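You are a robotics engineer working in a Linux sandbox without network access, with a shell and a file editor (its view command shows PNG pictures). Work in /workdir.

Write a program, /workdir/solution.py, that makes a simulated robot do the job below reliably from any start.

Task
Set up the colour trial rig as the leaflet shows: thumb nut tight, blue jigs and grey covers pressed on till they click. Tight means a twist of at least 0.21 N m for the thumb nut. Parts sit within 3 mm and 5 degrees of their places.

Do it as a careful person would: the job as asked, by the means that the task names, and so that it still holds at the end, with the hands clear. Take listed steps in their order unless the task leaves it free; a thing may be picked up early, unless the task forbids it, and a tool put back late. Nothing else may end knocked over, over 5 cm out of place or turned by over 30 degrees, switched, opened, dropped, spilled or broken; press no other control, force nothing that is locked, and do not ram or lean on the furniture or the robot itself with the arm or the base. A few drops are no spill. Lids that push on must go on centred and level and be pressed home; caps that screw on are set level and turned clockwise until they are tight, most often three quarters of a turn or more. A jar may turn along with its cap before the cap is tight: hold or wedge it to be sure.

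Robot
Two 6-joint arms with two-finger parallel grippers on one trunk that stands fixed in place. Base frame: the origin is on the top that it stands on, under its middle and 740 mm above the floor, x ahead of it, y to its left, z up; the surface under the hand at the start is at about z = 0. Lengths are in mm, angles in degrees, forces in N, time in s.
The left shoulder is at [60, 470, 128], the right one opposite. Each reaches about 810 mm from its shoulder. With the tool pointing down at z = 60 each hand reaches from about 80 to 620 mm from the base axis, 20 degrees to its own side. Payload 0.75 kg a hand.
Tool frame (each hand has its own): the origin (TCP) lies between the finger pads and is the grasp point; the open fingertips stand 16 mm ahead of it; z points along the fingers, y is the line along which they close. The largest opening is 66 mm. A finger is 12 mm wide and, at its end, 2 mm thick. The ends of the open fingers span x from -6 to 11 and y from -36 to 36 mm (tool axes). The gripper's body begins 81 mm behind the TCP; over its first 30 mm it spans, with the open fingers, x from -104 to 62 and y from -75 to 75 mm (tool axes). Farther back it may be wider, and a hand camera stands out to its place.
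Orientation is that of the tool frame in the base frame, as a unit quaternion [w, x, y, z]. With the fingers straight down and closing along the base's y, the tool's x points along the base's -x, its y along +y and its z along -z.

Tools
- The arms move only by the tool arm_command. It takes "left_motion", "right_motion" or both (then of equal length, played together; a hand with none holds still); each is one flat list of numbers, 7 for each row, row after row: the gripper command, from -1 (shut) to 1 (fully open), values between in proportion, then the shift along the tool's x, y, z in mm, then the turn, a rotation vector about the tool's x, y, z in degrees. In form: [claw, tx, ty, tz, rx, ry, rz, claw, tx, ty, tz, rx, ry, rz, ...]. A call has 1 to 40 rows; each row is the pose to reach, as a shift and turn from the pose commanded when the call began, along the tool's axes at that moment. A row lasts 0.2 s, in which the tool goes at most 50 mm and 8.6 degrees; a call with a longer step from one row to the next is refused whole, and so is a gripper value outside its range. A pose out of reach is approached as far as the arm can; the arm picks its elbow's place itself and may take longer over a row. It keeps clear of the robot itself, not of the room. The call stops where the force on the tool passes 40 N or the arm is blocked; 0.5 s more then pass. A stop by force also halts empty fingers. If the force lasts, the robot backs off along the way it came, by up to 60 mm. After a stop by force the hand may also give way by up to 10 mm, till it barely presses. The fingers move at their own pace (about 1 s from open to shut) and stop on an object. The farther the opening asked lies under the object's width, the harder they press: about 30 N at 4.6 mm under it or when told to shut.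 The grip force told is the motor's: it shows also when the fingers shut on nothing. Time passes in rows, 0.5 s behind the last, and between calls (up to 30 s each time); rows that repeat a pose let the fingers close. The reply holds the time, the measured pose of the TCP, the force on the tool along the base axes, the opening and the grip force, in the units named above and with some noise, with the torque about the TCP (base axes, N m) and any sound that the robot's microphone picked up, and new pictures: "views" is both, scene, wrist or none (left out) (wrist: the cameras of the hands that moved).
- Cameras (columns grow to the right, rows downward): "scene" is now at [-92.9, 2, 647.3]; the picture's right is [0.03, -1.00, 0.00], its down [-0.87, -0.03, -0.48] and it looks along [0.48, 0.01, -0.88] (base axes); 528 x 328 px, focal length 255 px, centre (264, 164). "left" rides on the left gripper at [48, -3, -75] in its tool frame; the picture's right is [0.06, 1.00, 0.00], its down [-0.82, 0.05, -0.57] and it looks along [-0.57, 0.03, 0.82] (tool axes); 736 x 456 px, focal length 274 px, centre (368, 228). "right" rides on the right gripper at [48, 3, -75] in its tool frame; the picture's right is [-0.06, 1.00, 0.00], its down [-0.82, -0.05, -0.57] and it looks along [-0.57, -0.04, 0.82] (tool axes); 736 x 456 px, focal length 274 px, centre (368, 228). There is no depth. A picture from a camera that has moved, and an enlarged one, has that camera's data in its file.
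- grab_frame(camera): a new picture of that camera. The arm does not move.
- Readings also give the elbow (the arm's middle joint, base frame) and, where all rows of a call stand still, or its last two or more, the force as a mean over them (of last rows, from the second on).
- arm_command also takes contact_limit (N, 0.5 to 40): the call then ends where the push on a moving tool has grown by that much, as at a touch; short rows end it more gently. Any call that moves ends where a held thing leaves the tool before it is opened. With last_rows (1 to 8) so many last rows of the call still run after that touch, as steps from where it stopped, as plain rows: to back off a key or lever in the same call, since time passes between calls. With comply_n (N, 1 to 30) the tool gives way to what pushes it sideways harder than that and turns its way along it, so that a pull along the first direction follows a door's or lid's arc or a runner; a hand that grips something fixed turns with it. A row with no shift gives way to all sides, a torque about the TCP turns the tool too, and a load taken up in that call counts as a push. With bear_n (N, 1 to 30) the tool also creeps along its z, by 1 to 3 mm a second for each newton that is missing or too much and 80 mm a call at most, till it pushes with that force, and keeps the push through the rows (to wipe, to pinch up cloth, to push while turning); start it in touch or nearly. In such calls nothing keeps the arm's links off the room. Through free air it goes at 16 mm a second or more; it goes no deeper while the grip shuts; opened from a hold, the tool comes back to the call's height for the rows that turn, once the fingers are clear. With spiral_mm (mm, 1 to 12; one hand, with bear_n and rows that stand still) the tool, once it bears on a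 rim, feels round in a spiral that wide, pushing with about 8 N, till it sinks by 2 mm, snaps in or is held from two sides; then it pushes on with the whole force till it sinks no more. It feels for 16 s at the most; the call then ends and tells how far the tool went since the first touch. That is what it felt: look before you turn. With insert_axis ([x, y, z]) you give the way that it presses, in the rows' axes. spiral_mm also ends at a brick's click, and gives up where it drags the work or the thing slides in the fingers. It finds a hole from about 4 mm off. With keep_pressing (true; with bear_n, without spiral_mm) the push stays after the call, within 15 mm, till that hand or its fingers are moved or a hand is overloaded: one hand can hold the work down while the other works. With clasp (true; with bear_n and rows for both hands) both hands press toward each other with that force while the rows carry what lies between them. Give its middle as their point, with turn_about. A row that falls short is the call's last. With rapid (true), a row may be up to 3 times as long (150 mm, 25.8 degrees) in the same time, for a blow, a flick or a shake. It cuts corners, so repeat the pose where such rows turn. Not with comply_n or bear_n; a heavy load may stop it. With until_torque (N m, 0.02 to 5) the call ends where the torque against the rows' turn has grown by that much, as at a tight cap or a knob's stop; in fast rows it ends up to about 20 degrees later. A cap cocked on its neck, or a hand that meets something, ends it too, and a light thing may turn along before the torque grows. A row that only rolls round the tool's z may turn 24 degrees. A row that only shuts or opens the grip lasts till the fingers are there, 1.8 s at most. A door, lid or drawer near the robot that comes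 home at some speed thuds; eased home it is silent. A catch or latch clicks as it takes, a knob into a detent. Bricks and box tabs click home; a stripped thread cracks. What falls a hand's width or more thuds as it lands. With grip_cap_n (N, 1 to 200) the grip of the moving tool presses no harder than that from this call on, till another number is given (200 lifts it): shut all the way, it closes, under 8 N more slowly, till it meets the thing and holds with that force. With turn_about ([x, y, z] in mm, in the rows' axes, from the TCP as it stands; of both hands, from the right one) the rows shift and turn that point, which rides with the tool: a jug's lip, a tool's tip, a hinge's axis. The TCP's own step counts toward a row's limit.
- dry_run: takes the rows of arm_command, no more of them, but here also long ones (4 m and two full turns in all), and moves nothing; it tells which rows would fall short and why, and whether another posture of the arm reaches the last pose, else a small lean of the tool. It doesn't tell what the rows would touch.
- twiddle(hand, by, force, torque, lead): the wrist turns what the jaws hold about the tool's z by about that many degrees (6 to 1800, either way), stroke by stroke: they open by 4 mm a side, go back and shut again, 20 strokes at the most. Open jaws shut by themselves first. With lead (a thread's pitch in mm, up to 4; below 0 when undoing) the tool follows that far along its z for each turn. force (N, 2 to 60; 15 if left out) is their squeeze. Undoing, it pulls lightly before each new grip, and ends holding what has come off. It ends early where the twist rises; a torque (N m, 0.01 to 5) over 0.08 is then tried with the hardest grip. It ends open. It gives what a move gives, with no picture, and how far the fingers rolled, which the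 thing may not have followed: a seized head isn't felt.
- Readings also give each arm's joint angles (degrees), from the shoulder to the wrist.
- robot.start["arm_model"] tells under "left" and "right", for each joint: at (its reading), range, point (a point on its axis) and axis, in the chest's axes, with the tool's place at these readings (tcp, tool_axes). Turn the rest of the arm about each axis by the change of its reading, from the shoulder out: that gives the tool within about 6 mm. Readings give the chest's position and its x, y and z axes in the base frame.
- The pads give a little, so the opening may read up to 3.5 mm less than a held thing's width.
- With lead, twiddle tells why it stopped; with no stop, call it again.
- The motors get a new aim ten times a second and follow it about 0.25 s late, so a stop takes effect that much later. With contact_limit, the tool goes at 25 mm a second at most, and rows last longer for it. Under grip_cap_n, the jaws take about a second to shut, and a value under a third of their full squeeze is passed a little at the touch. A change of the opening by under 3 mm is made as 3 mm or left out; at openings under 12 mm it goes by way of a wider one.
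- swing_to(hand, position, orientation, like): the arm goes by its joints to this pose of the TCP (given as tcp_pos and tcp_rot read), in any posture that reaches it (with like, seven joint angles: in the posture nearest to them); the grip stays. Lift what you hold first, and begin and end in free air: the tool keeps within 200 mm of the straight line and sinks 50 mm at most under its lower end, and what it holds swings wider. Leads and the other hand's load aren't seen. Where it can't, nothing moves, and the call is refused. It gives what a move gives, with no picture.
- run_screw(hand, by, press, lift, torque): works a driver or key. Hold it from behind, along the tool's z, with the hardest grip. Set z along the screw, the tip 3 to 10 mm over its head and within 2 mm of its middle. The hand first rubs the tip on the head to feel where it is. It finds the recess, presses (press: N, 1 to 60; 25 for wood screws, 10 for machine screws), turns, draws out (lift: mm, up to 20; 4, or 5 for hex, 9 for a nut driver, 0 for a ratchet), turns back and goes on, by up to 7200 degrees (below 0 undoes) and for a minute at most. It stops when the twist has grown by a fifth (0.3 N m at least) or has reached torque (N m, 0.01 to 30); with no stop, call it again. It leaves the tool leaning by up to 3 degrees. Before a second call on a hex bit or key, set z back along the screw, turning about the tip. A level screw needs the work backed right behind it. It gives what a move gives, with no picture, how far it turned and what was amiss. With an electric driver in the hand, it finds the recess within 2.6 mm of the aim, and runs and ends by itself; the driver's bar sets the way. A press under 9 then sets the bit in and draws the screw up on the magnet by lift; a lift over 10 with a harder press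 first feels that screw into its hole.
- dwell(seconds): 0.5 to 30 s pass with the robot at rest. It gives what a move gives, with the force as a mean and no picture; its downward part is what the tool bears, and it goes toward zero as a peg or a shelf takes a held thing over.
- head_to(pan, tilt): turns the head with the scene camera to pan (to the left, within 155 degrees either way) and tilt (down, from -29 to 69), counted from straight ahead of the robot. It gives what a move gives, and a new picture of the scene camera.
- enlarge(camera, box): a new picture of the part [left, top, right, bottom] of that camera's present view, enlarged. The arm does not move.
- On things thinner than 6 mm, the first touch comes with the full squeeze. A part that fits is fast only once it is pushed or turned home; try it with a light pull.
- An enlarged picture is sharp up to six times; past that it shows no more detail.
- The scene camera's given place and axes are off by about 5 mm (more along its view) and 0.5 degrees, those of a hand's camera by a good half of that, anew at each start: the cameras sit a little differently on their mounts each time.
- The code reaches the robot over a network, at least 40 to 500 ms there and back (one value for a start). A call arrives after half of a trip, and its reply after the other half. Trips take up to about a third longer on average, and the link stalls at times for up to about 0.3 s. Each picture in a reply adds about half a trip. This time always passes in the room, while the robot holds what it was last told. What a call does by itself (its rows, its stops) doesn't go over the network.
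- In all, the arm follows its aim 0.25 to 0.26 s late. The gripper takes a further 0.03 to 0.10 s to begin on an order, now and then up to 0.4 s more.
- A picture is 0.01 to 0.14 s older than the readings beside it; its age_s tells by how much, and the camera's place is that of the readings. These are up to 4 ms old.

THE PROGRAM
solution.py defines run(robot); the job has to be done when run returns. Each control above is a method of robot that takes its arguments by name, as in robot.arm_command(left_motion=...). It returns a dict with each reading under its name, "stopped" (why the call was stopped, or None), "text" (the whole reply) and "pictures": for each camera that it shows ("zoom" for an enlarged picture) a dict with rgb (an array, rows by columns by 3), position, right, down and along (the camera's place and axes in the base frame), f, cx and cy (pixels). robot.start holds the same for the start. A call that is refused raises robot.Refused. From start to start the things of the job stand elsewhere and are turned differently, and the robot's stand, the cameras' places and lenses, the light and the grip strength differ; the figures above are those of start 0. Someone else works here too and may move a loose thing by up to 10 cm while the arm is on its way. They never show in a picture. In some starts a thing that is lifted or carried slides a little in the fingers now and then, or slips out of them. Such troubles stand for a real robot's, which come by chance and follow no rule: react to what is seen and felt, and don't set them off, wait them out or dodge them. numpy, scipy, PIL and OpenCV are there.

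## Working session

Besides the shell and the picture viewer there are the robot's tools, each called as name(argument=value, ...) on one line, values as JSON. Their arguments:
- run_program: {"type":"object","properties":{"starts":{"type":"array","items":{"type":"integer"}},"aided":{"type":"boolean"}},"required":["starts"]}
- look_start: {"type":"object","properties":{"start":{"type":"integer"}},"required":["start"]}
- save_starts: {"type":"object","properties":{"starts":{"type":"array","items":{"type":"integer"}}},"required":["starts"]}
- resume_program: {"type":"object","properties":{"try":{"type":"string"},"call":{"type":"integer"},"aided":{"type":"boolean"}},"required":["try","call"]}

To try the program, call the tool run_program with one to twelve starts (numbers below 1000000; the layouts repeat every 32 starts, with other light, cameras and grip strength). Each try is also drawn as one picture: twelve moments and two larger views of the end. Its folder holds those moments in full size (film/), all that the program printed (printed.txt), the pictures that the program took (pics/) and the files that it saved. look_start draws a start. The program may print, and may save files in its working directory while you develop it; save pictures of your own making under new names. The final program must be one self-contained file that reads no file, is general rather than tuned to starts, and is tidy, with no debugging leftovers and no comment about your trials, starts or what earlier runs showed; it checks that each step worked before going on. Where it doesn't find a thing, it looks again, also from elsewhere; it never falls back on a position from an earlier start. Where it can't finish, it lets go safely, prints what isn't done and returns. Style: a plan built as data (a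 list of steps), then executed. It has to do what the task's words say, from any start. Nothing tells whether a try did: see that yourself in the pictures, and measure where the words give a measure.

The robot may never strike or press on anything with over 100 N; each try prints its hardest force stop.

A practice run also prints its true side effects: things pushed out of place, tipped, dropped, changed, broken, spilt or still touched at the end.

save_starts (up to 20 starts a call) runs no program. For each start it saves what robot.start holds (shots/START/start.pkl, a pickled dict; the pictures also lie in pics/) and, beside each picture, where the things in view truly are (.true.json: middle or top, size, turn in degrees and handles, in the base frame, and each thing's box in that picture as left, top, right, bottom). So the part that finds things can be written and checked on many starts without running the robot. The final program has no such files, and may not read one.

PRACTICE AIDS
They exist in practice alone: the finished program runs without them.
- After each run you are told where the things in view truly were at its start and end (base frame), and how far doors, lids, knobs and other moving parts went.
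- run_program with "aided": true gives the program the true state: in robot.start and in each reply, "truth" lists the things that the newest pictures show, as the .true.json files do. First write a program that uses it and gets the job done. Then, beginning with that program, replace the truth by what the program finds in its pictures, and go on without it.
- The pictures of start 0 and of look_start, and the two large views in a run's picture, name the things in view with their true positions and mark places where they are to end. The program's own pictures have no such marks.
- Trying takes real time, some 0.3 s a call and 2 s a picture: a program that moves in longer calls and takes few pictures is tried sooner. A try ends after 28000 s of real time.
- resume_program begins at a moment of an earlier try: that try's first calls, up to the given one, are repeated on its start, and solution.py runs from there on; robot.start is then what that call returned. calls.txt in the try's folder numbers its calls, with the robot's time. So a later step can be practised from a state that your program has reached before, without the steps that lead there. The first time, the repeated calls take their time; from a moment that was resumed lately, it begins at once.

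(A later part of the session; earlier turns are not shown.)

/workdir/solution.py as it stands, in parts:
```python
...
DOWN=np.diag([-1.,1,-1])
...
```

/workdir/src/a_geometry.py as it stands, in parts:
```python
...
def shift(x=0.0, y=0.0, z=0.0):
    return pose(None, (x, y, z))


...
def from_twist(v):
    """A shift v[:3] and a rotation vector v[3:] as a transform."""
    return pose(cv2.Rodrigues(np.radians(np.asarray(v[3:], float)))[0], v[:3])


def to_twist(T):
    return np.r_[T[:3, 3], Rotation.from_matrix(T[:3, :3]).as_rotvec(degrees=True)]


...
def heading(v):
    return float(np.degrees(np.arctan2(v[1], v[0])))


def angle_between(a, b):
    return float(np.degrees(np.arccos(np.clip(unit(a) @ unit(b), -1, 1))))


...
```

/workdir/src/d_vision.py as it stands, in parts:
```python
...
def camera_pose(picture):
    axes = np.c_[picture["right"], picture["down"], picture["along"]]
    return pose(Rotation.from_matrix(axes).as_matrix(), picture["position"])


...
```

```bash
cd /workdir; cat > src/e_arm.py <<'E'
# --------------------------------------------------------------------------
# The arms
# --------------------------------------------------------------------------

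JOINT_LOW = np.array([-175, -104, 2, -175, -105, -175.0])
JOINT_HIGH = np.array([175, 70, 178, 175, 126, 175.0])
JOINT_STIFFNESS = np.array([43, 265, 227, 10.4, 37, 10.4])  # N m per radian
JOINT_PLAY = np.array([0.2, 0.6, 0.45, 0.2, 0.2, 0.2])  # half the dead band of friction, degrees
UPPER_ARM, FOREARM, WRIST_TO_TCP = (59.55, 0, 300), 300, 199.7
FULL_OPENING = 66.0


class Trouble(Exception):
    """A step did not go as meant."""


class Arm:
    """One arm: its kinematics, its calibration and moves that allow for its friction."""

    def __init__(self, robot, name):
        self.robot, self.name = robot, name
        self.side = 1 if name == "right" else -1
        self.shoulder = np.array([60.0, -470.0 * self.side, 128.0])
        self.offsets = np.zeros(6)
        self.read(robot.start)
        self.mount = inv(self.tool(self.joints)) @ camera_pose(robot.start["pictures"][name])
        self.given_mount = self.mount
        self.aim = self.joints.copy()
        self.slack = np.zeros(6)
        self.play = JOINT_PLAY.copy()
        self.going = np.zeros(6)
        self.opening = FULL_OPENING
        self.held = None

    # Kinematics

    def frames(self, q):
        s = self.side
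        waist = shift(*self.shoulder) @ rz(s * q[0])
        shoulder = waist @ ry(q[1])
        elbow = shoulder @ shift(*UPPER_ARM) @ ry(q[2])
        forearm = elbow @ shift(z=FOREARM) @ rz(s * q[3])
        wrist = forearm @ ry(q[4])
        return waist, shoulder, elbow, forearm, wrist, wrist @ rz(s * q[5]) @ shift(z=WRIST_TO_TCP)

    def tool(self, q):
        return self.frames(q)[-1]

    def jacobian(self, q):
        """The TCP's shift (mm) and turn (degrees), in base axes, for a degree of each joint."""
        frames, s = self.frames(q), self.side
        axes = np.array([F[:3, k] * sign for F, k, sign in zip(frames, (2, 1, 1, 2, 1, 2), (s, 1, 1, s, 1, s))])
        levers = frames[-1][:3, 3] - np.array([F[:3, 3] for F in frames])
        return np.vstack([np.radians(np.cross(axes, levers)).T, axes.T])

    def solve(self, T, margin=4.0):
        """The joint angles for a tool pose, or None where it is out of comfortable reach."""
        w = T[:3, 3] - T[:3, 2] * WRIST_TO_TCP - self.shoulder
        upper, crank = np.linalg.norm(UPPER_ARM), np.arctan2(UPPER_ARM[0], UPPER_ARM[2])
        cosine = (w @ w - upper ** 2 - FOREARM ** 2) / (2 * upper * FOREARM)
        if abs(cosine) > np.cos(np.radians(3 * margin)) or np.hypot(w[0], w[1]) < 20 * margin:
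            return None
        bend = np.arccos(cosine)
        lean = np.arctan2(np.hypot(w[0], w[1]), w[2]) - np.arctan2(FOREARM * np.sin(bend), upper + FOREARM * cosine)
        waist, lift, elbow = heading(w), np.degrees(lean - crank), np.degrees(bend + crank)
        M = (rz(waist) @ ry(lift + elbow))[:3, :3].T @ T[:3, :3]
        q = np.array([self.side * waist, lift, elbow, self.side * heading(M[:, 2]), angle_between(M[:, 2], UP),
                      self.side * heading((-M[2, 0], M[2, 1]))])
        inside = np.all((q > JOINT_LOW + margin) & (q < JOINT_HIGH - margin)) and q[4] > 4 * margin
        return q if inside else None

    # Readings

    def read(self, reply):
        name = self.name
        q = np.delete(reply[name + "_joint angles"], 2)
        w, x, y, z = reply[name + "_tcp_rot"]
        T, J = self.tool(q), self.jacobian(q) / np.array([0.12, 0.12, 0.12, 0.08, 0.08, 0.08])[:, None]
        turn = Rotation.from_quat([x, y, z, w]) * Rotation.from_matrix(T[:3, :3]).inv()
        gap = np.r_[(reply[name + "_tcp_pos"] - T[:3, 3]) / 0.12, turn.as_rotvec(degrees=True) / 0.08]
        self.joints = q + np.linalg.solve(J.T @ J + np.eye(6) / 0.04 ** 2, J.T @ gap)
        self.width = reply[name + "_gripper_width"]
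        self.squeeze = reply[name + "_grasp_force"]
        self.force = np.array(reply.get(name + "_mean force", reply[name + "_wrist_force"]))
        self.moment = np.array(reply[name + "_moment"])
        self.reply = reply

    @property
    def q(self):
        return self.joints + self.offsets

    @property
    def pose(self):
        return self.tool(self.q)

    # Motion

    def send(self, aims, opening=None, **options):
        """Plays a list of joint aims as rows. Returns whether they all ran."""
        self.opening = self.opening if opening is None else float(np.clip(opening, 0, FULL_OPENING))
        poses, last = [], self.aim
        for aim in aims:
            step = to_twist(inv(self.tool(last)) @ self.tool(aim))
            count = int(max(np.linalg.norm(step[:3]) / 46, np.linalg.norm(step[3:]) / 8.2)) + 1
            poses += list(np.linspace(last, aim, count + 1)[1:])
            last = aim
        views = options.pop("views", "none")
        for first in range(0, len(poses), 40):
            part, origin = poses[first:first + 40], inv(self.tool(self.aim))
            rows = [[2 * self.opening / FULL_OPENING - 1, *to_twist(origin @ self.tool(q))] for q in part]
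            self.read(self.robot.arm_command(**{self.name + "_motion": np.ravel(rows).tolist()}, **options,
                                             views=views if first + 40 >= len(poses) else "none"))
            if self.reply["stopped"] or "out of reach" in self.reply["text"]:
                self.aim, self.going = self.joints + self.slack, np.zeros(6)
                return False
            self.aim = part[-1]
        return True

    def follow(self, path, opening=None, free=True, push=(0, 0, 0), rest=1, **options):
        """Goes through true joint angles, aiming past each by the friction and by a wanted push."""
        before, aims, last = self.joints, [], self.q
        for q in path:
            lead = np.tanh((q - last) / 0.02)
            load = np.degrees(np.degrees(self.jacobian(q)[:3].T) @ push / 1000 / JOINT_STIFFNESS)
            aims.append(q - self.offsets + self.slack + 0.9 * self.play * lead + load)
            last = q
        done = self.send(aims + aims[-1:] * rest, opening, **options)
        if done and free:
            self.learn_friction(self.joints - before, lead)
        return done

    def learn_friction(self, moved, lead):
        """A joint that has just moved rests at the edge of its dead band."""
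        way = np.sign(lead) * (np.abs(lead) > 0.9) * (moved * lead > 0.08)
        lag = self.aim - self.joints
        turned = (way * self.going < 0) & (np.abs(moved) < 6)
        seen = np.clip((way * (lag - self.slack) + self.play) / 2, 0.3 * JOINT_PLAY, 2.5 * JOINT_PLAY)
        self.play = np.where(turned, 0.6 * self.play + 0.4 * seen, self.play)
        self.slack = np.where(way != 0, lag - way * self.play, self.slack)
        self.going = np.where(way != 0, way, self.going * (np.abs(moved) < 0.5))

    def line(self, T, step=25.0):
        """Joint angles along the straight way to T, slowing down at the end."""
        start = self.pose
        twist = to_twist(inv(start) @ T)
        rows = max(np.linalg.norm(twist[:3]) / step, np.linalg.norm(twist[3:]) / 7)
        path = [self.solve(start @ from_twist(twist * share), 0.5) for share in eased(rows)]
        if any(q is None for q in path) or np.abs(np.diff([self.q] + path, axis=0)).max() > 40:
            raise Trouble("the %s arm cannot reach" % self.name)
        return path

    def glide(self, T, step=25.0, **options):
        return self.follow(self.line(T, step), **options)

    def sweep(self, stops, **options):
        """Goes by the joints through a list of postures."""
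        path, last = [], self.q
        for q in stops:
            along = [self.tool(p) for p in np.linspace(last, q, 9)]
            steps = np.array([to_twist(inv(a) @ b) for a, b in zip(along, along[1:])])
            rows = 8 * max(np.linalg.norm(steps[:, :3], axis=1).max() / 40, np.linalg.norm(steps[:, 3:], axis=1).max() / 7.5)
            path += [last + (q - last) * share for share in eased(rows)]
            last = q
        return self.follow(path, **options)

    def settle(self, T, tolerance=0.25, tries=4):
        """Corrects the last fractions of a millimetre by the readings."""
        for _ in range(tries):
            error = to_twist(inv(T) @ self.pose)
            if np.linalg.norm(error[:3]) < tolerance and np.linalg.norm(error[3:]) < tolerance:
                break
            self.glide(T)

    def set_opening(self, opening, **options):
        return self.send([self.aim] * 3, opening, **options)

    def picture(self):
        reply = self.robot.grab_frame(camera=self.name)
        return reply["pictures"][self.name]


def eased(rows):
    """Shares of a way of so many rows, with shorter steps at both ends."""
    if rows < 0.15:
        return np.ones(1)
    count = int(np.ceil(rows))
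    steps = np.r_[[0.5] * (count > 1), np.ones(max(count - 1, 1)), 0.45, 0.12]
    return np.cumsum(steps) / steps.sum()


E
cat > dev/build.py <<'E'
import sys,glob,os
# build.py LETTERS [extra.py ...] -> solution.py
letters=sys.argv[1]
parts=[open(f).read() for f in sorted(glob.glob('/workdir/src/*.py')) if letters=='all' or os.path.basename(f)[0] in letters]
parts+=[open(f).read() for f in sys.argv[2:]]
s=''.join(p.rstrip('\n')+'\n\n\n' for p in parts).rstrip('\n')+'\n'
compile(s,'solution.py','exec'); open('/workdir/solution.py','w').write(s); print(len(s.split('\n')),'lines')
E
cat > dev/x_survey.py <<'E'
import pickle,os
def run(robot):
    np.set_printoptions(precision=2,suppress=True,linewidth=170)
    out={'start':robot.start}
    arms=[Arm(robot,n) for n in('left','right')]
    for a in arms:
        print(a.sweep([a.solve(shift(200,-520*a.side,300)@DOWN)]),a.pose[:3,3])
    r=robot.head_to(pan=0,tilt=58); out['head']=r
    out['tiles']=[robot.enlarge(camera='scene',box=[132*i,41+82*j,132*i+132,41+82*j+82]) for j in range(3) for i in range(4)]
    pickle.dump(out,open('survey.pkl','wb'))
    a=arms[1]; T=shift(250,-300,200)@DOWN; a.sweep([a.solve(T)]); rng=np.random.default_rng(0); E=[]
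    for k in range(14):
        T=shift(*rng.normal(0,1.5 if k%3 else 15,3))@T; a.glide(T); e=[np.linalg.norm(a.pose[:3,3]-T[:3,3])]
        for i in range(2): a.glide(T); e.append(np.linalg.norm(a.pose[:3,3]-T[:3,3]))
        E.append(e)
    print(np.array(E).T,a.play,a.slack,a.reply['clock'])
E
python3 dev/build.py abde dev/x_survey.py
```

```text
552 lines
```

run_program(starts=[0,1,2,3,4,5,6,7,8,9,10], aided=true)

```text
start 0: the program ran to its end; ended at 65 s after 58 calls; force stops 0; side effects: none; picture: runs/010_start0/film.png
truly, at the start (base frame, mm): drive wheel middle [228.0, 205.0, 12.0], turned -20.0 degrees; spray shield middle [435.0, 223.0, 10.0], turned -2.0 degrees; wheel spindle middle [300.0, 390.0, 41.0], turned 118.0 degrees; drip cone middle [469.0, -65.0, 10.0], turned -49.0 degrees; wheel spindle middle [138.0, 262.0, 41.0], turned -170.0 degrees; drip cone middle [160.0, -61.0, 10.0], turned 20.0 degrees; wheel spindle middle [109.0, 98.0, 41.0], turned -74.0 degrees; drip cone middle [350.0, -211.0, 10.0], turned 166.0 degrees; wheel spindle middle [614.0, 316.0, 41.0], turned 70.0 degrees; drip cone middle [183.0, 88.0, 10.0], turned -50.0 degrees; thumb nut middle [212.0, 21.0, 8.0], turned 163.0 degrees; trial jig middle [504.0, 87.0, 8.0], turned -43.0 degrees; primed cover middle [259.0, -108.0, 12.0], turned -170.0 degrees; trial jig middle [513.0, -449.0, 8.0], turned 133.0 degrees; primed cover middle [308.0, -461.0, 12.0], turned 0.0 degrees; trial jig middle [109.0, -179.0, 8.0], turned 68.0 degrees
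truly, at the end (base frame, mm): drive wheel middle [228.0, 205.0, 12.0], turned -20.0 degrees; spray shield middle [435.0, 223.0, 10.0], turned -2.0 degrees; wheel spindle middle [300.0, 390.0, 41.0], turned 118.0 degrees; drip cone middle [469.0, -65.0, 10.0], turned -49.0 degrees; wheel spindle middle [138.0, 262.0, 41.0], turned -170.0 degrees; drip cone middle [160.0, -61.0, 10.0], turned 20.0 degrees; wheel spindle middle [109.0, 98.0, 41.0], turned -74.0 degrees; drip cone middle [350.0, -211.0, 10.0], turned 166.0 degrees; wheel spindle middle [614.0, 316.0, 41.0], turned 70.0 degrees; drip cone middle [183.0, 88.0, 10.0], turned -50.0 degrees; thumb nut middle [212.0, 21.0, 8.0], turned 163.0 degrees; trial jig middle [504.0, 87.0, 8.0], turned -43.0 degrees; primed cover middle [259.0, -108.0, 12.0], turned -170.0 degrees; trial jig middle [513.0, -449.0, 8.0], turned 133.0 degrees; primed cover middle [308.0, -461.0, 12.0], turned 0.0 degrees; trial jig middle [109.0, -179.0, 8.0], turned 68.0 degrees
True [197.63 520.48 298.26]
True [ 197.55 -522.48  297.32]
[[1.24 0.95 1.3  0.49 0.81 1.08 1.73 0.29 1.05 1.54 1.18 1.46 0.66 1.11]
 [1.27 0.69 0.85 1.89 0.88 0.31 0.51 1.3  1.09 1.03 0.54 0.33 0.84 0.66]
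 [1.24 0.11 1.49 0.89 0.23 0.83 0.76 1.13 1.06 0.67 0.38 0.42 0.78 0.23]] [0.08 0.4  0.36 0.08 0.14 0.09] [ 0.22  0.6  -0.67 -0.3   0.34  0.48] 65.2

start 1: the program ran to its end; ended at 62 s after 58 calls; force stops 0; side effects: none; picture: runs/010_start1/film.png
truly, at the start (base frame, mm): drive wheel middle [174.0, 94.0, 12.0], turned 66.0 degrees; spray shield middle [371.0, 256.0, 10.0], turned -13.0 degrees; wheel spindle middle [189.0, 417.0, 41.0], turned 73.0 degrees; drip cone middle [493.0, 71.0, 10.0], turned 10.0 degrees; wheel spindle middle [169.0, 296.0, 41.0], turned -95.0 degrees; drip cone middle [311.0, -317.0, 10.0], turned -45.0 degrees; wheel spindle middle [463.0, 424.0, 41.0], turned -96.0 degrees; drip cone middle [223.0, -73.0, 10.0], turned -78.0 degrees; wheel spindle middle [642.0, 338.0, 41.0], turned -106.0 degrees; drip cone middle [144.0, -311.0, 10.0], turned 108.0 degrees; thumb nut middle [500.0, -63.0, 8.0], turned -51.0 degrees; trial jig middle [506.0, -385.0, 8.0], turned -86.0 degrees; primed cover middle [256.0, -426.0, 12.0], turned -41.0 degrees; trial jig middle [282.0, -154.0, 8.0], turned -161.0 degrees; primed cover middle [346.0, -444.0, 12.0], turned -136.0 degrees; trial jig middle [569.0, -308.0, 8.0], turned -64.0 degrees
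truly, at the end (base frame, mm): drive wheel middle [174.0, 94.0, 12.0], turned 66.0 degrees; spray shield middle [371.0, 256.0, 10.0], turned -13.0 degrees; wheel spindle middle [189.0, 417.0, 41.0], turned 73.0 degrees; drip cone middle [493.0, 71.0, 10.0], turned 10.0 degrees; wheel spindle middle [169.0, 296.0, 41.0], turned -95.0 degrees; drip cone middle [311.0, -317.0, 10.0], turned -45.0 degrees; wheel spindle middle [463.0, 424.0, 41.0], turned -96.0 degrees; drip cone middle [223.0, -73.0, 10.0], turned -78.0 degrees; wheel spindle middle [642.0, 338.0, 41.0], turned -106.0 degrees; drip cone middle [144.0, -311.0, 10.0], turned 108.0 degrees; thumb nut middle [500.0, -63.0, 8.0], turned -51.0 degrees; trial jig middle [506.0, -385.0, 8.0], turned -86.0 degrees; primed cover middle [256.0, -426.0, 12.0], turned -41.0 degrees; trial jig middle [282.0, -154.0, 8.0], turned -161.0 degrees; primed cover middle [346.0, -444.0, 12.0], turned -136.0 degrees; trial jig middle [569.0, -308.0, 8.0], turned -64.0 degrees
True [197.23 522.42 299.45]
True [ 196.29 -521.99  298.53]
[[2.23 0.5  2.16 2.7  1.59 2.42 0.72 0.97 0.38 2.67 1.69 0.59 0.93 0.72]
 [0.69 1.3  0.44 2.58 0.81 0.87 0.29 0.97 1.42 0.53 0.58 0.54 0.53 0.86]
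 [0.59 1.77 0.47 2.16 0.48 1.38 0.44 0.45 1.87 0.67 1.32 0.41 0.56 0.83]] [0.17 0.32 0.31 0.1  0.09 0.21] [ 0.14  0.45 -0.54 -0.4   0.32  0.19] 62.2

start 2: the program ran to its end; ended at 52 s after 58 calls; force stops 0; side effects: none; picture: runs/010_start2/film.png
truly, at the start (base frame, mm): drive wheel middle [236.0, 179.0, 12.0], turned 91.0 degrees; spray shield middle [392.0, 212.0, 10.0], turned -102.0 degrees; wheel spindle middle [596.0, 423.0, 41.0], turned -98.0 degrees; drip cone middle [498.0, 32.0, 10.0], turned -161.0 degrees; wheel spindle middle [190.0, 272.0, 41.0], turned 20.0 degrees; drip cone middle [442.0, -79.0, 10.0], turned -18.0 degrees; wheel spindle middle [446.0, 357.0, 41.0], turned 107.0 degrees; drip cone middle [196.0, -194.0, 10.0], turned 69.0 degrees; wheel spindle middle [166.0, 370.0, 41.0], turned 91.0 degrees; drip cone middle [573.0, -261.0, 10.0], turned -67.0 degrees; thumb nut middle [183.0, 89.0, 8.0], turned 69.0 degrees; trial jig middle [541.0, -348.0, 8.0], turned -3.0 degrees; primed cover middle [110.0, -228.0, 12.0], turned -16.0 degrees; trial jig middle [419.0, -144.0, 14.0], turned -79.0 degrees; primed cover middle [299.0, -338.0, 12.0], turned 63.0 degrees; trial jig middle [414.0, -304.0, 14.0], turned 115.0 degrees
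truly, at the end (base frame, mm): drive wheel middle [236.0, 179.0, 12.0], turned 91.0 degrees; spray shield middle [392.0, 212.0, 10.0], turned -102.0 degrees; wheel spindle middle [596.0, 423.0, 41.0], turned -98.0 degrees; drip cone middle [498.0, 32.0, 10.0], turned -161.0 degrees; wheel spindle middle [190.0, 272.0, 41.0], turned 20.0 degrees; drip cone middle [442.0, -79.0, 10.0], turned -18.0 degrees; wheel spindle middle [446.0, 357.0, 41.0], turned 107.0 degrees; drip cone middle [196.0, -194.0, 10.0], turned 69.0 degrees; wheel spindle middle [166.0, 370.0, 41.0], turned 91.0 degrees; drip cone middle [573.0, -261.0, 10.0], turned -67.0 degrees; thumb nut middle [183.0, 89.0, 8.0], turned 69.0 degrees; trial jig middle [541.0, -348.0, 8.0], turned -3.0 degrees; primed cover middle [110.0, -228.0, 12.0], turned -16.0 degrees; trial jig middle [419.0, -144.0, 14.0], turned -79.0 degrees; primed cover middle [299.0, -338.0, 12.0], turned 63.0 degrees; trial jig middle [414.0, -304.0, 14.0], turned 115.0 degrees
True [198.16 520.01 299.02]
True [ 198.71 -519.18  300.73]
[[0.98 1.84 1.52 2.17 2.81 1.79 2.55 1.97 1.76 2.16 0.96 0.61 0.87 2.06]
 [2.17 1.15 1.84 1.56 0.66 1.75 1.08 1.85 1.76 1.24 0.38 0.32 0.76 0.75]
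 [1.04 1.17 1.22 1.39 1.51 1.98 1.74 1.15 1.76 1.71 0.46 0.28 0.79 0.75]] [0.12 0.43 0.5  0.19 0.12 0.1 ] [-0.25 -0.25 -0.21  0.22 -0.01 -0.42] 52.1

start 3: the program ran to its end; ended at 73 s after 58 calls; force stops 0; side effects: none; picture: runs/010_start3/film.png
truly, at the start (base frame, mm): drive wheel middle [149.0, 48.0, 12.0], turned -6.0 degrees; spray shield middle [433.0, 231.0, 10.0], turned -84.0 degrees; wheel spindle middle [254.0, 278.0, 41.0], turned 25.0 degrees; drip cone middle [238.0, 177.0, 10.0], turned 5.0 degrees; wheel spindle middle [336.0, 374.0, 41.0], turned 82.0 degrees; drip cone middle [465.0, -66.0, 10.0], turned -171.0 degrees; wheel spindle middle [546.0, 421.0, 41.0], turned -58.0 degrees; drip cone middle [473.0, 18.0, 10.0], turned 76.0 degrees; wheel spindle middle [462.0, 425.0, 41.0], turned 68.0 degrees; drip cone middle [152.0, -56.0, 10.0], turned -60.0 degrees; thumb nut middle [60.0, 85.0, 8.0], turned -102.0 degrees; trial jig middle [507.0, -310.0, 14.0], turned 69.0 degrees; primed cover middle [306.0, -137.0, 12.0], turned -98.0 degrees; trial jig middle [475.0, -147.0, 18.0], turned -82.0 degrees; primed cover middle [247.0, -477.0, 12.0], turned 71.0 degrees; trial jig middle [444.0, -363.0, 13.0], turned -37.0 degrees
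truly, at the end (base frame, mm): drive wheel middle [149.0, 48.0, 12.0], turned -6.0 degrees; spray shield middle [433.0, 231.0, 10.0], turned -84.0 degrees; wheel spindle middle [254.0, 278.0, 41.0], turned 25.0 degrees; drip cone middle [238.0, 177.0, 10.0], turned 5.0 degrees; wheel spindle middle [336.0, 374.0, 41.0], turned 82.0 degrees; drip cone middle [465.0, -66.0, 10.0], turned -171.0 degrees; wheel spindle middle [546.0, 421.0, 41.0], turned -58.0 degrees; drip cone middle [473.0, 18.0, 10.0], turned 76.0 degrees; wheel spindle middle [462.0, 425.0, 41.0], turned 68.0 degrees; drip cone middle [152.0, -56.0, 10.0], turned -60.0 degrees; thumb nut middle [60.0, 85.0, 8.0], turned -102.0 degrees; trial jig middle [507.0, -310.0, 14.0], turned 69.0 degrees; primed cover middle [306.0, -137.0, 12.0], turned -98.0 degrees; trial jig middle [475.0, -147.0, 18.0], turned -82.0 degrees; primed cover middle [247.0, -477.0, 12.0], turned 71.0 degrees; trial jig middle [444.0, -363.0, 13.0], turned -37.0 degrees
True [198.33 520.38 298.06]
True [ 197.02 -523.05  297.62]
[[1.17 1.49 1.16 1.87 1.19 1.41 1.22 1.27 1.22 0.56 1.1  0.63 0.33 0.9 ]
 [0.38 0.1  1.73 1.76 0.72 1.18 1.7  0.97 0.77 0.55 1.15 0.42 0.11 0.47]
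 [0.21 0.18 0.77 0.47 0.91 0.43 0.85 0.37 0.95 0.53 0.66 0.35 0.26 0.48]] [0.07 0.35 0.3  0.07 0.07 0.14] [ 0.17  0.7  -0.67 -0.31  0.3   0.68] 72.5

start 4: the program ran to its end; ended at 78 s after 58 calls; force stops 0; side effects: none; picture: runs/010_start4/film.png
truly, at the start (base frame, mm): drive wheel middle [263.0, 190.0, 12.0], turned -154.0 degrees; spray shield middle [438.0, 245.0, 10.0], turned -90.0 degrees; wheel spindle middle [287.0, 295.0, 41.0], turned -175.0 degrees; drip cone middle [502.0, 93.0, 10.0], turned 85.0 degrees; wheel spindle middle [366.0, 419.0, 41.0], turned 2.0 degrees; drip cone middle [490.0, -3.0, 10.0], turned 96.0 degrees; wheel spindle middle [614.0, 273.0, 41.0], turned 31.0 degrees; drip cone middle [154.0, 5.0, 10.0], turned -19.0 degrees; wheel spindle middle [126.0, 180.0, 41.0], turned 52.0 degrees; drip cone middle [169.0, -232.0, 10.0], turned -48.0 degrees; thumb nut middle [354.0, -114.0, 8.0], turned -77.0 degrees; trial jig middle [322.0, -438.0, 8.0], turned 92.0 degrees; primed cover middle [232.0, -453.0, 12.0], turned 14.0 degrees; trial jig middle [518.0, -166.0, 13.0], turned -27.0 degrees; primed cover middle [317.0, -313.0, 12.0], turned 78.0 degrees; trial jig middle [210.0, -126.0, 8.0], turned -45.0 degrees
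truly, at the end (base frame, mm): drive wheel middle [263.0, 190.0, 12.0], turned -154.0 degrees; spray shield middle [438.0, 245.0, 10.0], turned -90.0 degrees; wheel spindle middle [287.0, 295.0, 41.0], turned -175.0 degrees; drip cone middle [502.0, 93.0, 10.0], turned 85.0 degrees; wheel spindle middle [366.0, 419.0, 41.0], turned 2.0 degrees; drip cone middle [490.0, -3.0, 10.0], turned 96.0 degrees; wheel spindle middle [614.0, 273.0, 41.0], turned 31.0 degrees; drip cone middle [154.0, 5.0, 10.0], turned -19.0 degrees; wheel spindle middle [126.0, 180.0, 41.0], turned 52.0 degrees; drip cone middle [169.0, -232.0, 10.0], turned -48.0 degrees; thumb nut middle [354.0, -114.0, 8.0], turned -77.0 degrees; trial jig middle [322.0, -438.0, 8.0], turned 92.0 degrees; primed cover middle [232.0, -453.0, 12.0], turned 14.0 degrees; trial jig middle [518.0, -166.0, 13.0], turned -27.0 degrees; primed cover middle [317.0, -313.0, 12.0], turned 78.0 degrees; trial jig middle [210.0, -126.0, 8.0], turned -45.0 degrees
True [199.14 521.28 299.59]
True [ 195.91 -521.36  298.25]
[[1.97 1.96 0.21 1.32 0.7  1.29 1.67 0.32 0.62 1.66 1.57 0.42 2.1  1.53]
 [1.17 0.77 0.38 0.27 0.42 1.   1.21 0.88 0.93 1.49 1.02 0.73 1.24 0.79]
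 [1.1  0.65 0.7  1.36 1.25 0.67 1.05 1.22 0.26 0.37 0.6  0.21 1.68 0.67]] [0.07 0.26 0.35 0.11 0.14 0.1 ] [ 0.16  0.55 -0.4  -0.25  0.1   0.07] 77.5

start 5: the program ran to its end; ended at 69 s after 58 calls; force stops 0; side effects: none; picture: runs/010_start5/film.png
truly, at the start (base frame, mm): drive wheel middle [344.0, 115.0, 12.0], turned -124.0 degrees; spray shield middle [480.0, 294.0, 10.0], turned 2.0 degrees; wheel spindle middle [174.0, -18.0, 41.0], turned -16.0 degrees; drip cone middle [471.0, -31.0, 10.0], turned 37.0 degrees; wheel spindle middle [166.0, 172.0, 41.0], turned 115.0 degrees; drip cone middle [405.0, -212.0, 10.0], turned 11.0 degrees; wheel spindle middle [325.0, 284.0, 41.0], turned -132.0 degrees; drip cone middle [103.0, -62.0, 10.0], turned 48.0 degrees; wheel spindle middle [478.0, 56.0, 41.0], turned -10.0 degrees; drip cone middle [216.0, -105.0, 10.0], turned 88.0 degrees; thumb nut middle [349.0, 199.0, 8.0], turned 150.0 degrees; trial jig middle [580.0, -343.0, 8.0], turned -89.0 degrees; primed cover middle [83.0, -207.0, 12.0], turned 152.0 degrees; trial jig middle [413.0, -157.0, 8.0], turned 90.0 degrees; primed cover middle [479.0, -457.0, 12.0], turned 120.0 degrees; trial jig middle [302.0, -258.0, 8.0], turned 77.0 degrees
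truly, at the end (base frame, mm): drive wheel middle [344.0, 115.0, 12.0], turned -124.0 degrees; spray shield middle [480.0, 294.0, 10.0], turned 2.0 degrees; wheel spindle middle [174.0, -18.0, 41.0], turned -16.0 degrees; drip cone middle [471.0, -31.0, 10.0], turned 37.0 degrees; wheel spindle middle [166.0, 172.0, 41.0], turned 115.0 degrees; drip cone middle [405.0, -212.0, 10.0], turned 11.0 degrees; wheel spindle middle [325.0, 284.0, 41.0], turned -132.0 degrees; drip cone middle [103.0, -62.0, 10.0], turned 48.0 degrees; wheel spindle middle [478.0, 56.0, 41.0], turned -10.0 degrees; drip cone middle [216.0, -105.0, 10.0], turned 88.0 degrees; thumb nut middle [349.0, 199.0, 8.0], turned 150.0 degrees; trial jig middle [580.0, -343.0, 8.0], turned -89.0 degrees; primed cover middle [83.0, -207.0, 12.0], turned 152.0 degrees; trial jig middle [413.0, -157.0, 8.0], turned 90.0 degrees; primed cover middle [479.0, -457.0, 12.0], turned 120.0 degrees; trial jig middle [302.0, -258.0, 8.0], turned 77.0 degrees
True [197.62 521.33 297.43]
True [ 197.83 -521.11  298.52]
[[1.38 1.55 0.96 2.17 0.53 0.8  1.23 0.99 1.06 1.25 0.59 0.35 1.54 1.16]
 [0.63 0.47 0.56 0.36 0.69 0.65 0.5  1.99 1.04 0.57 0.55 0.93 0.73 1.05]
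 [1.12 0.72 1.17 0.34 0.6  0.57 0.98 1.09 0.3  0.94 0.18 0.8  0.74 1.02]] [0.06 0.28 0.3  0.2  0.14 0.06] [ 0.02  0.09 -0.14  0.13  0.16  0.08] 68.7

start 6: the program ran to its end; ended at 66 s after 58 calls; force stops 0; side effects: none; picture: runs/010_start6/film.png
truly, at the start (base frame, mm): drive wheel middle [282.0, 64.0, 12.0], turned 21.0 degrees; spray shield middle [432.0, 134.0, 10.0], turned -91.0 degrees; wheel spindle middle [404.0, 299.0, 41.0], turned -33.0 degrees; drip cone middle [456.0, -196.0, 10.0], turned 156.0 degrees; wheel spindle middle [160.0, 124.0, 41.0], turned 162.0 degrees; drip cone middle [187.0, -55.0, 10.0], turned 155.0 degrees; wheel spindle middle [193.0, 283.0, 41.0], turned -157.0 degrees; drip cone middle [310.0, -238.0, 10.0], turned 78.0 degrees; wheel spindle middle [519.0, 336.0, 41.0], turned -172.0 degrees; drip cone middle [264.0, -343.0, 10.0], turned -34.0 degrees; thumb nut middle [465.0, -81.0, 8.0], turned 127.0 degrees; trial jig middle [188.0, -314.0, 8.0], turned -73.0 degrees; primed cover middle [371.0, -429.0, 12.0], turned -161.0 degrees; trial jig middle [430.0, -309.0, 13.0], turned 168.0 degrees; primed cover middle [231.0, -444.0, 12.0], turned 115.0 degrees; trial jig middle [210.0, -188.0, 8.0], turned -84.0 degrees
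truly, at the end (base frame, mm): drive wheel middle [282.0, 64.0, 12.0], turned 21.0 degrees; spray shield middle [432.0, 134.0, 10.0], turned -91.0 degrees; wheel spindle middle [404.0, 299.0, 41.0], turned -33.0 degrees; drip cone middle [456.0, -196.0, 10.0], turned 156.0 degrees; wheel spindle middle [160.0, 124.0, 41.0], turned 162.0 degrees; drip cone middle [187.0, -55.0, 10.0], turned 155.0 degrees; wheel spindle middle [193.0, 283.0, 41.0], turned -157.0 degrees; drip cone middle [310.0, -238.0, 10.0], turned 78.0 degrees; wheel spindle middle [519.0, 336.0, 41.0], turned -172.0 degrees; drip cone middle [264.0, -343.0, 10.0], turned -34.0 degrees; thumb nut middle [465.0, -81.0, 8.0], turned 127.0 degrees; trial jig middle [188.0, -314.0, 8.0], turned -73.0 degrees; primed cover middle [371.0, -429.0, 12.0], turned -161.0 degrees; trial jig middle [430.0, -309.0, 13.0], turned 168.0 degrees; primed cover middle [231.0, -444.0, 12.0], turned 115.0 degrees; trial jig middle [210.0, -188.0, 8.0], turned -84.0 degrees
True [196.6  522.18 299.19]
True [ 197.59 -519.86  298.38]
[[2.69 0.93 0.68 0.76 1.1  1.14 1.15 0.86 1.2  1.18 1.43 0.3  1.84 1.35]
 [1.31 0.87 0.39 1.17 0.86 1.32 0.75 0.53 0.51 1.11 1.27 0.37 0.72 0.73]
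 [0.41 0.86 0.13 0.49 0.62 0.8  0.74 0.58 1.45 0.62 1.14 0.44 0.62 0.63]] [0.12 0.27 0.35 0.14 0.07 0.12] [ 0.05  0.19 -0.37 -0.33  0.24 -0.07] 66.2

start 7: the program ran to its end; ended at 63 s after 58 calls; force stops 0; side effects: none; picture: runs/010_start7/film.png
truly, at the start (base frame, mm): drive wheel middle [117.0, 199.0, 12.0], turned -125.0 degrees; spray shield middle [438.0, 245.0, 10.0], turned -90.0 degrees; wheel spindle middle [308.0, 338.0, 41.0], turned 103.0 degrees; drip cone middle [316.0, -177.0, 10.0], turned -150.0 degrees; wheel spindle middle [157.0, 324.0, 41.0], turned -25.0 degrees; drip cone middle [135.0, -183.0, 10.0], turned -1.0 degrees; wheel spindle middle [207.0, 410.0, 41.0], turned 130.0 degrees; drip cone middle [129.0, -88.0, 10.0], turned -93.0 degrees; wheel spindle middle [632.0, 358.0, 41.0], turned -82.0 degrees; drip cone middle [365.0, -456.0, 10.0], turned 142.0 degrees; thumb nut middle [292.0, 151.0, 8.0], turned -29.0 degrees; trial jig middle [209.0, -328.0, 8.0], turned 5.0 degrees; primed cover middle [471.0, -39.0, 12.0], turned 93.0 degrees; trial jig middle [462.0, 180.0, 13.0], turned -53.0 degrees; primed cover middle [552.0, -386.0, 12.0], turned 119.0 degrees; trial jig middle [441.0, -188.0, 18.0], turned 20.0 degrees
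truly, at the end (base frame, mm): drive wheel middle [117.0, 199.0, 12.0], turned -125.0 degrees; spray shield middle [438.0, 245.0, 10.0], turned -90.0 degrees; wheel spindle middle [308.0, 338.0, 41.0], turned 103.0 degrees; drip cone middle [316.0, -177.0, 10.0], turned -150.0 degrees; wheel spindle middle [157.0, 324.0, 41.0], turned -25.0 degrees; drip cone middle [135.0, -183.0, 10.0], turned -1.0 degrees; wheel spindle middle [207.0, 410.0, 41.0], turned 130.0 degrees; drip cone middle [129.0, -88.0, 10.0], turned -93.0 degrees; wheel spindle middle [632.0, 358.0, 41.0], turned -82.0 degrees; drip cone middle [365.0, -456.0, 10.0], turned 142.0 degrees; thumb nut middle [292.0, 151.0, 8.0], turned -29.0 degrees; trial jig middle [209.0, -328.0, 8.0], turned 5.0 degrees; primed cover middle [471.0, -39.0, 12.0], turned 93.0 degrees; trial jig middle [462.0, 180.0, 13.0], turned -53.0 degrees; primed cover middle [552.0, -386.0, 12.0], turned 119.0 degrees; trial jig middle [441.0, -188.0, 18.0], turned 20.0 degrees
True [195.64 520.43 298.12]
True [ 197.45 -523.06  296.61]
[[1.01 1.16 2.83 2.04 1.45 2.04 0.39 1.56 1.52 1.5  0.64 0.33 2.3  1.18]
 [0.61 1.17 3.9  1.43 1.68 0.69 0.73 0.6  1.24 1.62 0.96 0.42 1.8  0.44]
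 [0.43 1.7  1.23 1.37 2.68 0.67 0.22 0.47 1.15 1.61 0.14 0.48 1.   2.35]] [0.09 0.37 0.36 0.13 0.1  0.12] [ 0.44  0.58 -0.59 -0.36  0.36  0.42] 62.5

start 8: the program ran to its end; ended at 64 s after 58 calls; force stops 0; side effects: none; picture: runs/010_start8/film.png
truly, at the start (base frame, mm): drive wheel middle [208.0, 62.0, 12.0], turned 63.0 degrees; spray shield middle [434.0, 157.0, 10.0], turned -90.0 degrees; wheel spindle middle [486.0, -7.0, 41.0], turned 45.0 degrees; drip cone middle [502.0, -98.0, 10.0], turned 80.0 degrees; wheel spindle middle [92.0, 62.0, 41.0], turned 44.0 degrees; drip cone middle [191.0, -78.0, 10.0], turned -48.0 degrees; wheel spindle middle [110.0, 243.0, 41.0], turned -176.0 degrees; drip cone middle [379.0, -507.0, 10.0], turned 95.0 degrees; wheel spindle middle [213.0, 285.0, 41.0], turned -144.0 degrees; drip cone middle [312.0, 113.0, 10.0], turned 170.0 degrees; thumb nut middle [440.0, -130.0, 8.0], turned -87.0 degrees; trial jig middle [386.0, -205.0, 10.0], turned -94.0 degrees; primed cover middle [272.0, -351.0, 12.0], turned -76.0 degrees; trial jig middle [411.0, -291.0, 12.0], turned 5.0 degrees; primed cover middle [379.0, -399.0, 12.0], turned -101.0 degrees; trial jig middle [534.0, -357.0, 14.0], turned -97.0 degrees
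truly, at the end (base frame, mm): drive wheel middle [208.0, 62.0, 12.0], turned 63.0 degrees; spray shield middle [434.0, 157.0, 10.0], turned -90.0 degrees; wheel spindle middle [486.0, -7.0, 41.0], turned 45.0 degrees; drip cone middle [502.0, -98.0, 10.0], turned 80.0 degrees; wheel spindle middle [92.0, 62.0, 41.0], turned 44.0 degrees; drip cone middle [191.0, -78.0, 10.0], turned -48.0 degrees; wheel spindle middle [110.0, 243.0, 41.0], turned -176.0 degrees; drip cone middle [379.0, -507.0, 10.0], turned 95.0 degrees; wheel spindle middle [213.0, 285.0, 41.0], turned -144.0 degrees; drip cone middle [312.0, 113.0, 10.0], turned 170.0 degrees; thumb nut middle [440.0, -130.0, 8.0], turned -87.0 degrees; trial jig middle [386.0, -205.0, 10.0], turned -94.0 degrees; primed cover middle [272.0, -351.0, 12.0], turned -76.0 degrees; trial jig middle [411.0, -291.0, 12.0], turned 5.0 degrees; primed cover middle [379.0, -399.0, 12.0], turned -101.0 degrees; trial jig middle [534.0, -357.0, 14.0], turned -97.0 degrees
True [197.14 521.53 296.31]
True [ 197.37 -520.91  298.52]
[[1.23 0.88 2.31 2.65 2.3  0.91 1.05 1.45 1.62 2.31 0.73 1.19 2.42 2.8 ]
 [1.47 0.62 1.86 0.35 0.52 0.54 1.46 1.78 1.28 1.11 1.04 1.12 0.77 1.48]
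 [1.42 1.81 1.92 1.14 1.01 0.69 0.5  1.63 0.82 0.5  1.11 1.13 1.38 0.91]] [0.2  0.34 0.35 0.06 0.1  0.1 ] [-0.13  0.03 -0.48  0.1   0.3  -0.07] 63.8

start 9: the program ran to its end; ended at 61 s after 58 calls; force stops 0; side effects: none; picture: runs/010_start9/film.png
truly, at the start (base frame, mm): drive wheel middle [160.0, 32.0, 12.0], turned -39.0 degrees; spray shield middle [434.0, 219.0, 10.0], turned -84.0 degrees; wheel spindle middle [297.0, 174.0, 41.0], turned -95.0 degrees; drip cone middle [595.0, -246.0, 10.0], turned 130.0 degrees; wheel spindle middle [145.0, 142.0, 41.0], turned -172.0 degrees; drip cone middle [489.0, -88.0, 10.0], turned -174.0 degrees; wheel spindle middle [293.0, 253.0, 41.0], turned -46.0 degrees; drip cone middle [458.0, 41.0, 10.0], turned 167.0 degrees; wheel spindle middle [638.0, 317.0, 41.0], turned 124.0 degrees; drip cone middle [174.0, -160.0, 10.0], turned 170.0 degrees; thumb nut middle [215.0, 141.0, 8.0], turned 53.0 degrees; trial jig middle [450.0, -378.0, 8.0], turned 89.0 degrees; primed cover middle [277.0, -118.0, 12.0], turned 126.0 degrees; trial jig middle [469.0, -242.0, 18.0], turned 76.0 degrees; primed cover middle [323.0, -300.0, 12.0], turned -80.0 degrees; trial jig middle [328.0, -131.0, 10.0], turned 131.0 degrees
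truly, at the end (base frame, mm): drive wheel middle [160.0, 32.0, 12.0], turned -39.0 degrees; spray shield middle [434.0, 219.0, 10.0], turned -84.0 degrees; wheel spindle middle [297.0, 174.0, 41.0], turned -95.0 degrees; drip cone middle [595.0, -246.0, 10.0], turned 130.0 degrees; wheel spindle middle [145.0, 142.0, 41.0], turned -172.0 degrees; drip cone middle [489.0, -88.0, 10.0], turned -174.0 degrees; wheel spindle middle [293.0, 253.0, 41.0], turned -46.0 degrees; drip cone middle [458.0, 41.0, 10.0], turned 167.0 degrees; wheel spindle middle [638.0, 317.0, 41.0], turned 124.0 degrees; drip cone middle [174.0, -160.0, 10.0], turned 170.0 degrees; thumb nut middle [215.0, 141.0, 8.0], turned 53.0 degrees; trial jig middle [450.0, -378.0, 8.0], turned 89.0 degrees; primed cover middle [277.0, -118.0, 12.0], turned 126.0 degrees; trial jig middle [469.0, -242.0, 18.0], turned 76.0 degrees; primed cover middle [323.0, -300.0, 12.0], turned -80.0 degrees; trial jig middle [328.0, -131.0, 10.0], turned 131.0 degrees
True [198.52 520.32 299.23]
True [ 197.72 -522.2   297.64]
[[1.61 1.79 1.   1.07 0.75 0.62 1.14 1.17 0.64 1.23 0.5  0.41 1.31 0.79]
 [0.49 2.15 0.35 1.77 0.38 0.51 0.57 0.87 0.58 0.8  0.63 0.42 1.59 0.43]
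 [1.09 0.85 0.65 0.46 0.15 0.86 0.44 0.75 0.68 1.01 0.49 0.37 0.69 0.27]] [0.12 0.32 0.3  0.14 0.09 0.08] [ 0.2   0.65 -0.51 -0.14  0.25  0.18] 60.6

start 10: the program ran to its end; ended at 70 s after 58 calls; force stops 0; side effects: none; picture: runs/010_start10/film.png
truly, at the start (base frame, mm): drive wheel middle [109.0, -62.0, 12.0], turned -112.0 degrees; spray shield middle [445.0, 146.0, 10.0], turned -93.0 degrees; wheel spindle middle [120.0, 333.0, 41.0], turned -115.0 degrees; drip cone middle [502.0, -114.0, 10.0], turned -71.0 degrees; wheel spindle middle [287.0, 92.0, 41.0], turned -179.0 degrees; drip cone middle [157.0, -165.0, 10.0], turned -154.0 degrees; wheel spindle middle [349.0, 312.0, 41.0], turned 6.0 degrees; drip cone middle [362.0, -335.0, 10.0], turned 89.0 degrees; wheel spindle middle [583.0, 235.0, 41.0], turned -164.0 degrees; drip cone middle [254.0, -233.0, 10.0], turned 52.0 degrees; thumb nut middle [482.0, -14.0, 8.0], turned 23.0 degrees; trial jig middle [243.0, -479.0, 8.0], turned 32.0 degrees; primed cover middle [212.0, -60.0, 12.0], turned 128.0 degrees; trial jig middle [522.0, -539.0, 8.0], turned 118.0 degrees; primed cover middle [208.0, -561.0, 12.0], turned 74.0 degrees; trial jig middle [575.0, -402.0, 8.0], turned -112.0 degrees
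truly, at the end (base frame, mm): drive wheel middle [109.0, -62.0, 12.0], turned -112.0 degrees; spray shield middle [445.0, 146.0, 10.0], turned -93.0 degrees; wheel spindle middle [120.0, 333.0, 41.0], turned -115.0 degrees; drip cone middle [502.0, -114.0, 10.0], turned -71.0 degrees; wheel spindle middle [287.0, 92.0, 41.0], turned -179.0 degrees; drip cone middle [157.0, -165.0, 10.0], turned -154.0 degrees; wheel spindle middle [349.0, 312.0, 41.0], turned 6.0 degrees; drip cone middle [362.0, -335.0, 10.0], turned 89.0 degrees; wheel spindle middle [583.0, 235.0, 41.0], turned -164.0 degrees; drip cone middle [254.0, -233.0, 10.0], turned 52.0 degrees; thumb nut middle [482.0, -14.0, 8.0], turned 23.0 degrees; trial jig middle [243.0, -479.0, 8.0], turned 32.0 degrees; primed cover middle [212.0, -60.0, 12.0], turned 128.0 degrees; trial jig middle [522.0, -539.0, 8.0], turned 118.0 degrees; primed cover middle [208.0, -561.0, 12.0], turned 74.0 degrees; trial jig middle [575.0, -402.0, 8.0], turned -112.0 degrees
True [197.21 521.42 298.74]
True [ 197.76 -520.79  298.34]
[[1.1  1.06 0.99 0.25 2.08 1.2  0.54 0.52 1.35 1.32 1.75 1.23 2.33 1.76]
 [1.13 0.46 0.41 0.85 1.92 0.75 0.78 0.41 0.74 0.31 0.74 1.28 0.79 1.55]
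 [0.89 0.67 0.24 0.71 0.83 0.44 0.69 0.42 0.4  0.33 0.75 0.63 1.02 0.49]] [0.1  0.29 0.44 0.12 0.16 0.15] [-0.01  0.44 -0.25 -0.07  0.27 -0.37] 69.6
```

```bash
cd /workdir; cat > dev/x_fric.py <<'E'
import pickle,os
def run(robot):
    out=[]
    a=Arm(robot,'right'); b=Arm(robot,'left')
    b.sweep([b.solve(shift(200,520,300)@DOWN)])
    def log(tag): out.append(dict(tag=tag,aim=a.aim.copy(),q=a.joints.copy(),t=a.reply['clock'],r={k:v for k,v in a.reply.items() if k.startswith('right') or k in('text','stopped')}))
    T=shift(330,-50,200)@rz(40)@DOWN; a.sweep([a.solve(T)]); log('s')
    a.read(robot.swing_to(hand='right',position=T[:3,3].tolist(),orientation=np.roll(Rotation.from_matrix(T[:3,:3]).as_quat(),1).tolist())); a.aim=a.solve(T); log('swing')
    q0=a.aim.copy(); rng=np.random.default_rng(1)
    sc=np.array([.5,1,1,.5,.5,.5])
    for s in (1,-1):
        a.send([q0+s*3*sc]); log('step')
        for i in range(4): a.send([a.aim]); log('hold')
        a.read(robot.dwell(seconds=10)); log('dwell')
    for s,n in ((1,24),(-1,24),(1,24)):
        for i in range(n): a.send([a.aim+s*0.1*sc]*2); log('ramp')
    for i in range(60):
        a.send([q0+rng.normal(0,1.2,6)*sc]*2); log('rand')
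    for i in range(16):
        c=q0+rng.normal(0,1.5,6)*sc
        a.send([c+sc*(-1)**k*A for k,A in enumerate(np.linspace(1.1,0.1,8)) for _ in range(2 if i%2 else 1)]+[c]); log('dither%d'%(i%2))
    pickle.dump(out,open('log.pkl','wb'))
E
python3 dev/build.py abde dev/x_fric.py
```

```text
558 lines
```

run_program(starts=[0,8], aided=true)

```text
start 0: the program ran to its end; ended at 236 s after 163 calls; force stops 0; side effects: none; picture: runs/011_start0/film.png
truly, at the start (base frame, mm): drive wheel middle [228.0, 205.0, 12.0], turned -20.0 degrees; spray shield middle [435.0, 223.0, 10.0], turned -2.0 degrees; wheel spindle middle [300.0, 390.0, 41.0], turned 118.0 degrees; drip cone middle [469.0, -65.0, 10.0], turned -49.0 degrees; wheel spindle middle [138.0, 262.0, 41.0], turned -170.0 degrees; drip cone middle [160.0, -61.0, 10.0], turned 20.0 degrees; wheel spindle middle [109.0, 98.0, 41.0], turned -74.0 degrees; drip cone middle [350.0, -211.0, 10.0], turned 166.0 degrees; wheel spindle middle [614.0, 316.0, 41.0], turned 70.0 degrees; drip cone middle [183.0, 88.0, 10.0], turned -50.0 degrees; thumb nut middle [212.0, 21.0, 8.0], turned 163.0 degrees; trial jig middle [504.0, 87.0, 8.0], turned -43.0 degrees; primed cover middle [259.0, -108.0, 12.0], turned -170.0 degrees; trial jig middle [513.0, -449.0, 8.0], turned 133.0 degrees; primed cover middle [308.0, -461.0, 12.0], turned 0.0 degrees; trial jig middle [109.0, -179.0, 8.0], turned 68.0 degrees
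truly, at the end (base frame, mm): drive wheel middle [228.0, 205.0, 12.0], turned -20.0 degrees; spray shield middle [435.0, 223.0, 10.0], turned -2.0 degrees; wheel spindle middle [300.0, 390.0, 41.0], turned 118.0 degrees; drip cone middle [469.0, -65.0, 10.0], turned -49.0 degrees; wheel spindle middle [138.0, 262.0, 41.0], turned -170.0 degrees; drip cone middle [160.0, -61.0, 10.0], turned 20.0 degrees; wheel spindle middle [109.0, 98.0, 41.0], turned -74.0 degrees; drip cone middle [350.0, -211.0, 10.0], turned 166.0 degrees; wheel spindle middle [614.0, 316.0, 41.0], turned 70.0 degrees; drip cone middle [183.0, 88.0, 10.0], turned -50.0 degrees; thumb nut middle [212.0, 21.0, 8.0], turned 163.0 degrees; trial jig middle [504.0, 87.0, 8.0], turned -43.0 degrees; primed cover middle [259.0, -108.0, 12.0], turned -170.0 degrees; trial jig middle [513.0, -449.0, 8.0], turned 133.0 degrees; primed cover middle [308.0, -461.0, 12.0], turned 0.0 degrees; trial jig middle [109.0, -179.0, 8.0], turned 68.0 degrees

start 8: the program ran to its end; ended at 233 s after 163 calls; force stops 0; side effects: none; picture: runs/011_start8/film.png
truly, at the start (base frame, mm): drive wheel middle [208.0, 62.0, 12.0], turned 63.0 degrees; spray shield middle [434.0, 157.0, 10.0], turned -90.0 degrees; wheel spindle middle [486.0, -7.0, 41.0], turned 45.0 degrees; drip cone middle [502.0, -98.0, 10.0], turned 80.0 degrees; wheel spindle middle [92.0, 62.0, 41.0], turned 44.0 degrees; drip cone middle [191.0, -78.0, 10.0], turned -48.0 degrees; wheel spindle middle [110.0, 243.0, 41.0], turned -176.0 degrees; drip cone middle [379.0, -507.0, 10.0], turned 95.0 degrees; wheel spindle middle [213.0, 285.0, 41.0], turned -144.0 degrees; drip cone middle [312.0, 113.0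, 10.0], turned 170.0 degrees; thumb nut middle [440.0, -130.0, 8.0], turned -87.0 degrees; trial jig middle [386.0, -205.0, 10.0], turned -94.0 degrees; primed cover middle [272.0, -351.0, 12.0], turned -76.0 degrees; trial jig middle [411.0, -291.0, 12.0], turned 5.0 degrees; primed cover middle [379.0, -399.0, 12.0], turned -101.0 degrees; trial jig middle [534.0, -357.0, 14.0], turned -97.0 degrees
truly, at the end (base frame, mm): drive wheel middle [208.0, 62.0, 12.0], turned 63.0 degrees; spray shield middle [434.0, 157.0, 10.0], turned -90.0 degrees; wheel spindle middle [486.0, -7.0, 41.0], turned 45.0 degrees; drip cone middle [502.0, -98.0, 10.0], turned 80.0 degrees; wheel spindle middle [92.0, 62.0, 41.0], turned 44.0 degrees; drip cone middle [191.0, -78.0, 10.0], turned -48.0 degrees; wheel spindle middle [110.0, 243.0, 41.0], turned -176.0 degrees; drip cone middle [379.0, -507.0, 10.0], turned 95.0 degrees; wheel spindle middle [213.0, 285.0, 41.0], turned -144.0 degrees; drip cone middle [312.0, 113.0, 10.0], turned 170.0 degrees; thumb nut middle [440.0, -130.0, 8.0], turned -87.0 degrees; trial jig middle [386.0, -205.0, 10.0], turned -94.0 degrees; primed cover middle [272.0, -351.0, 12.0], turned -76.0 degrees; trial jig middle [411.0, -291.0, 12.0], turned 5.0 degrees; primed cover middle [379.0, -399.0, 12.0], turned -101.0 degrees; trial jig middle [534.0, -357.0, 14.0], turned -97.0 degrees
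```

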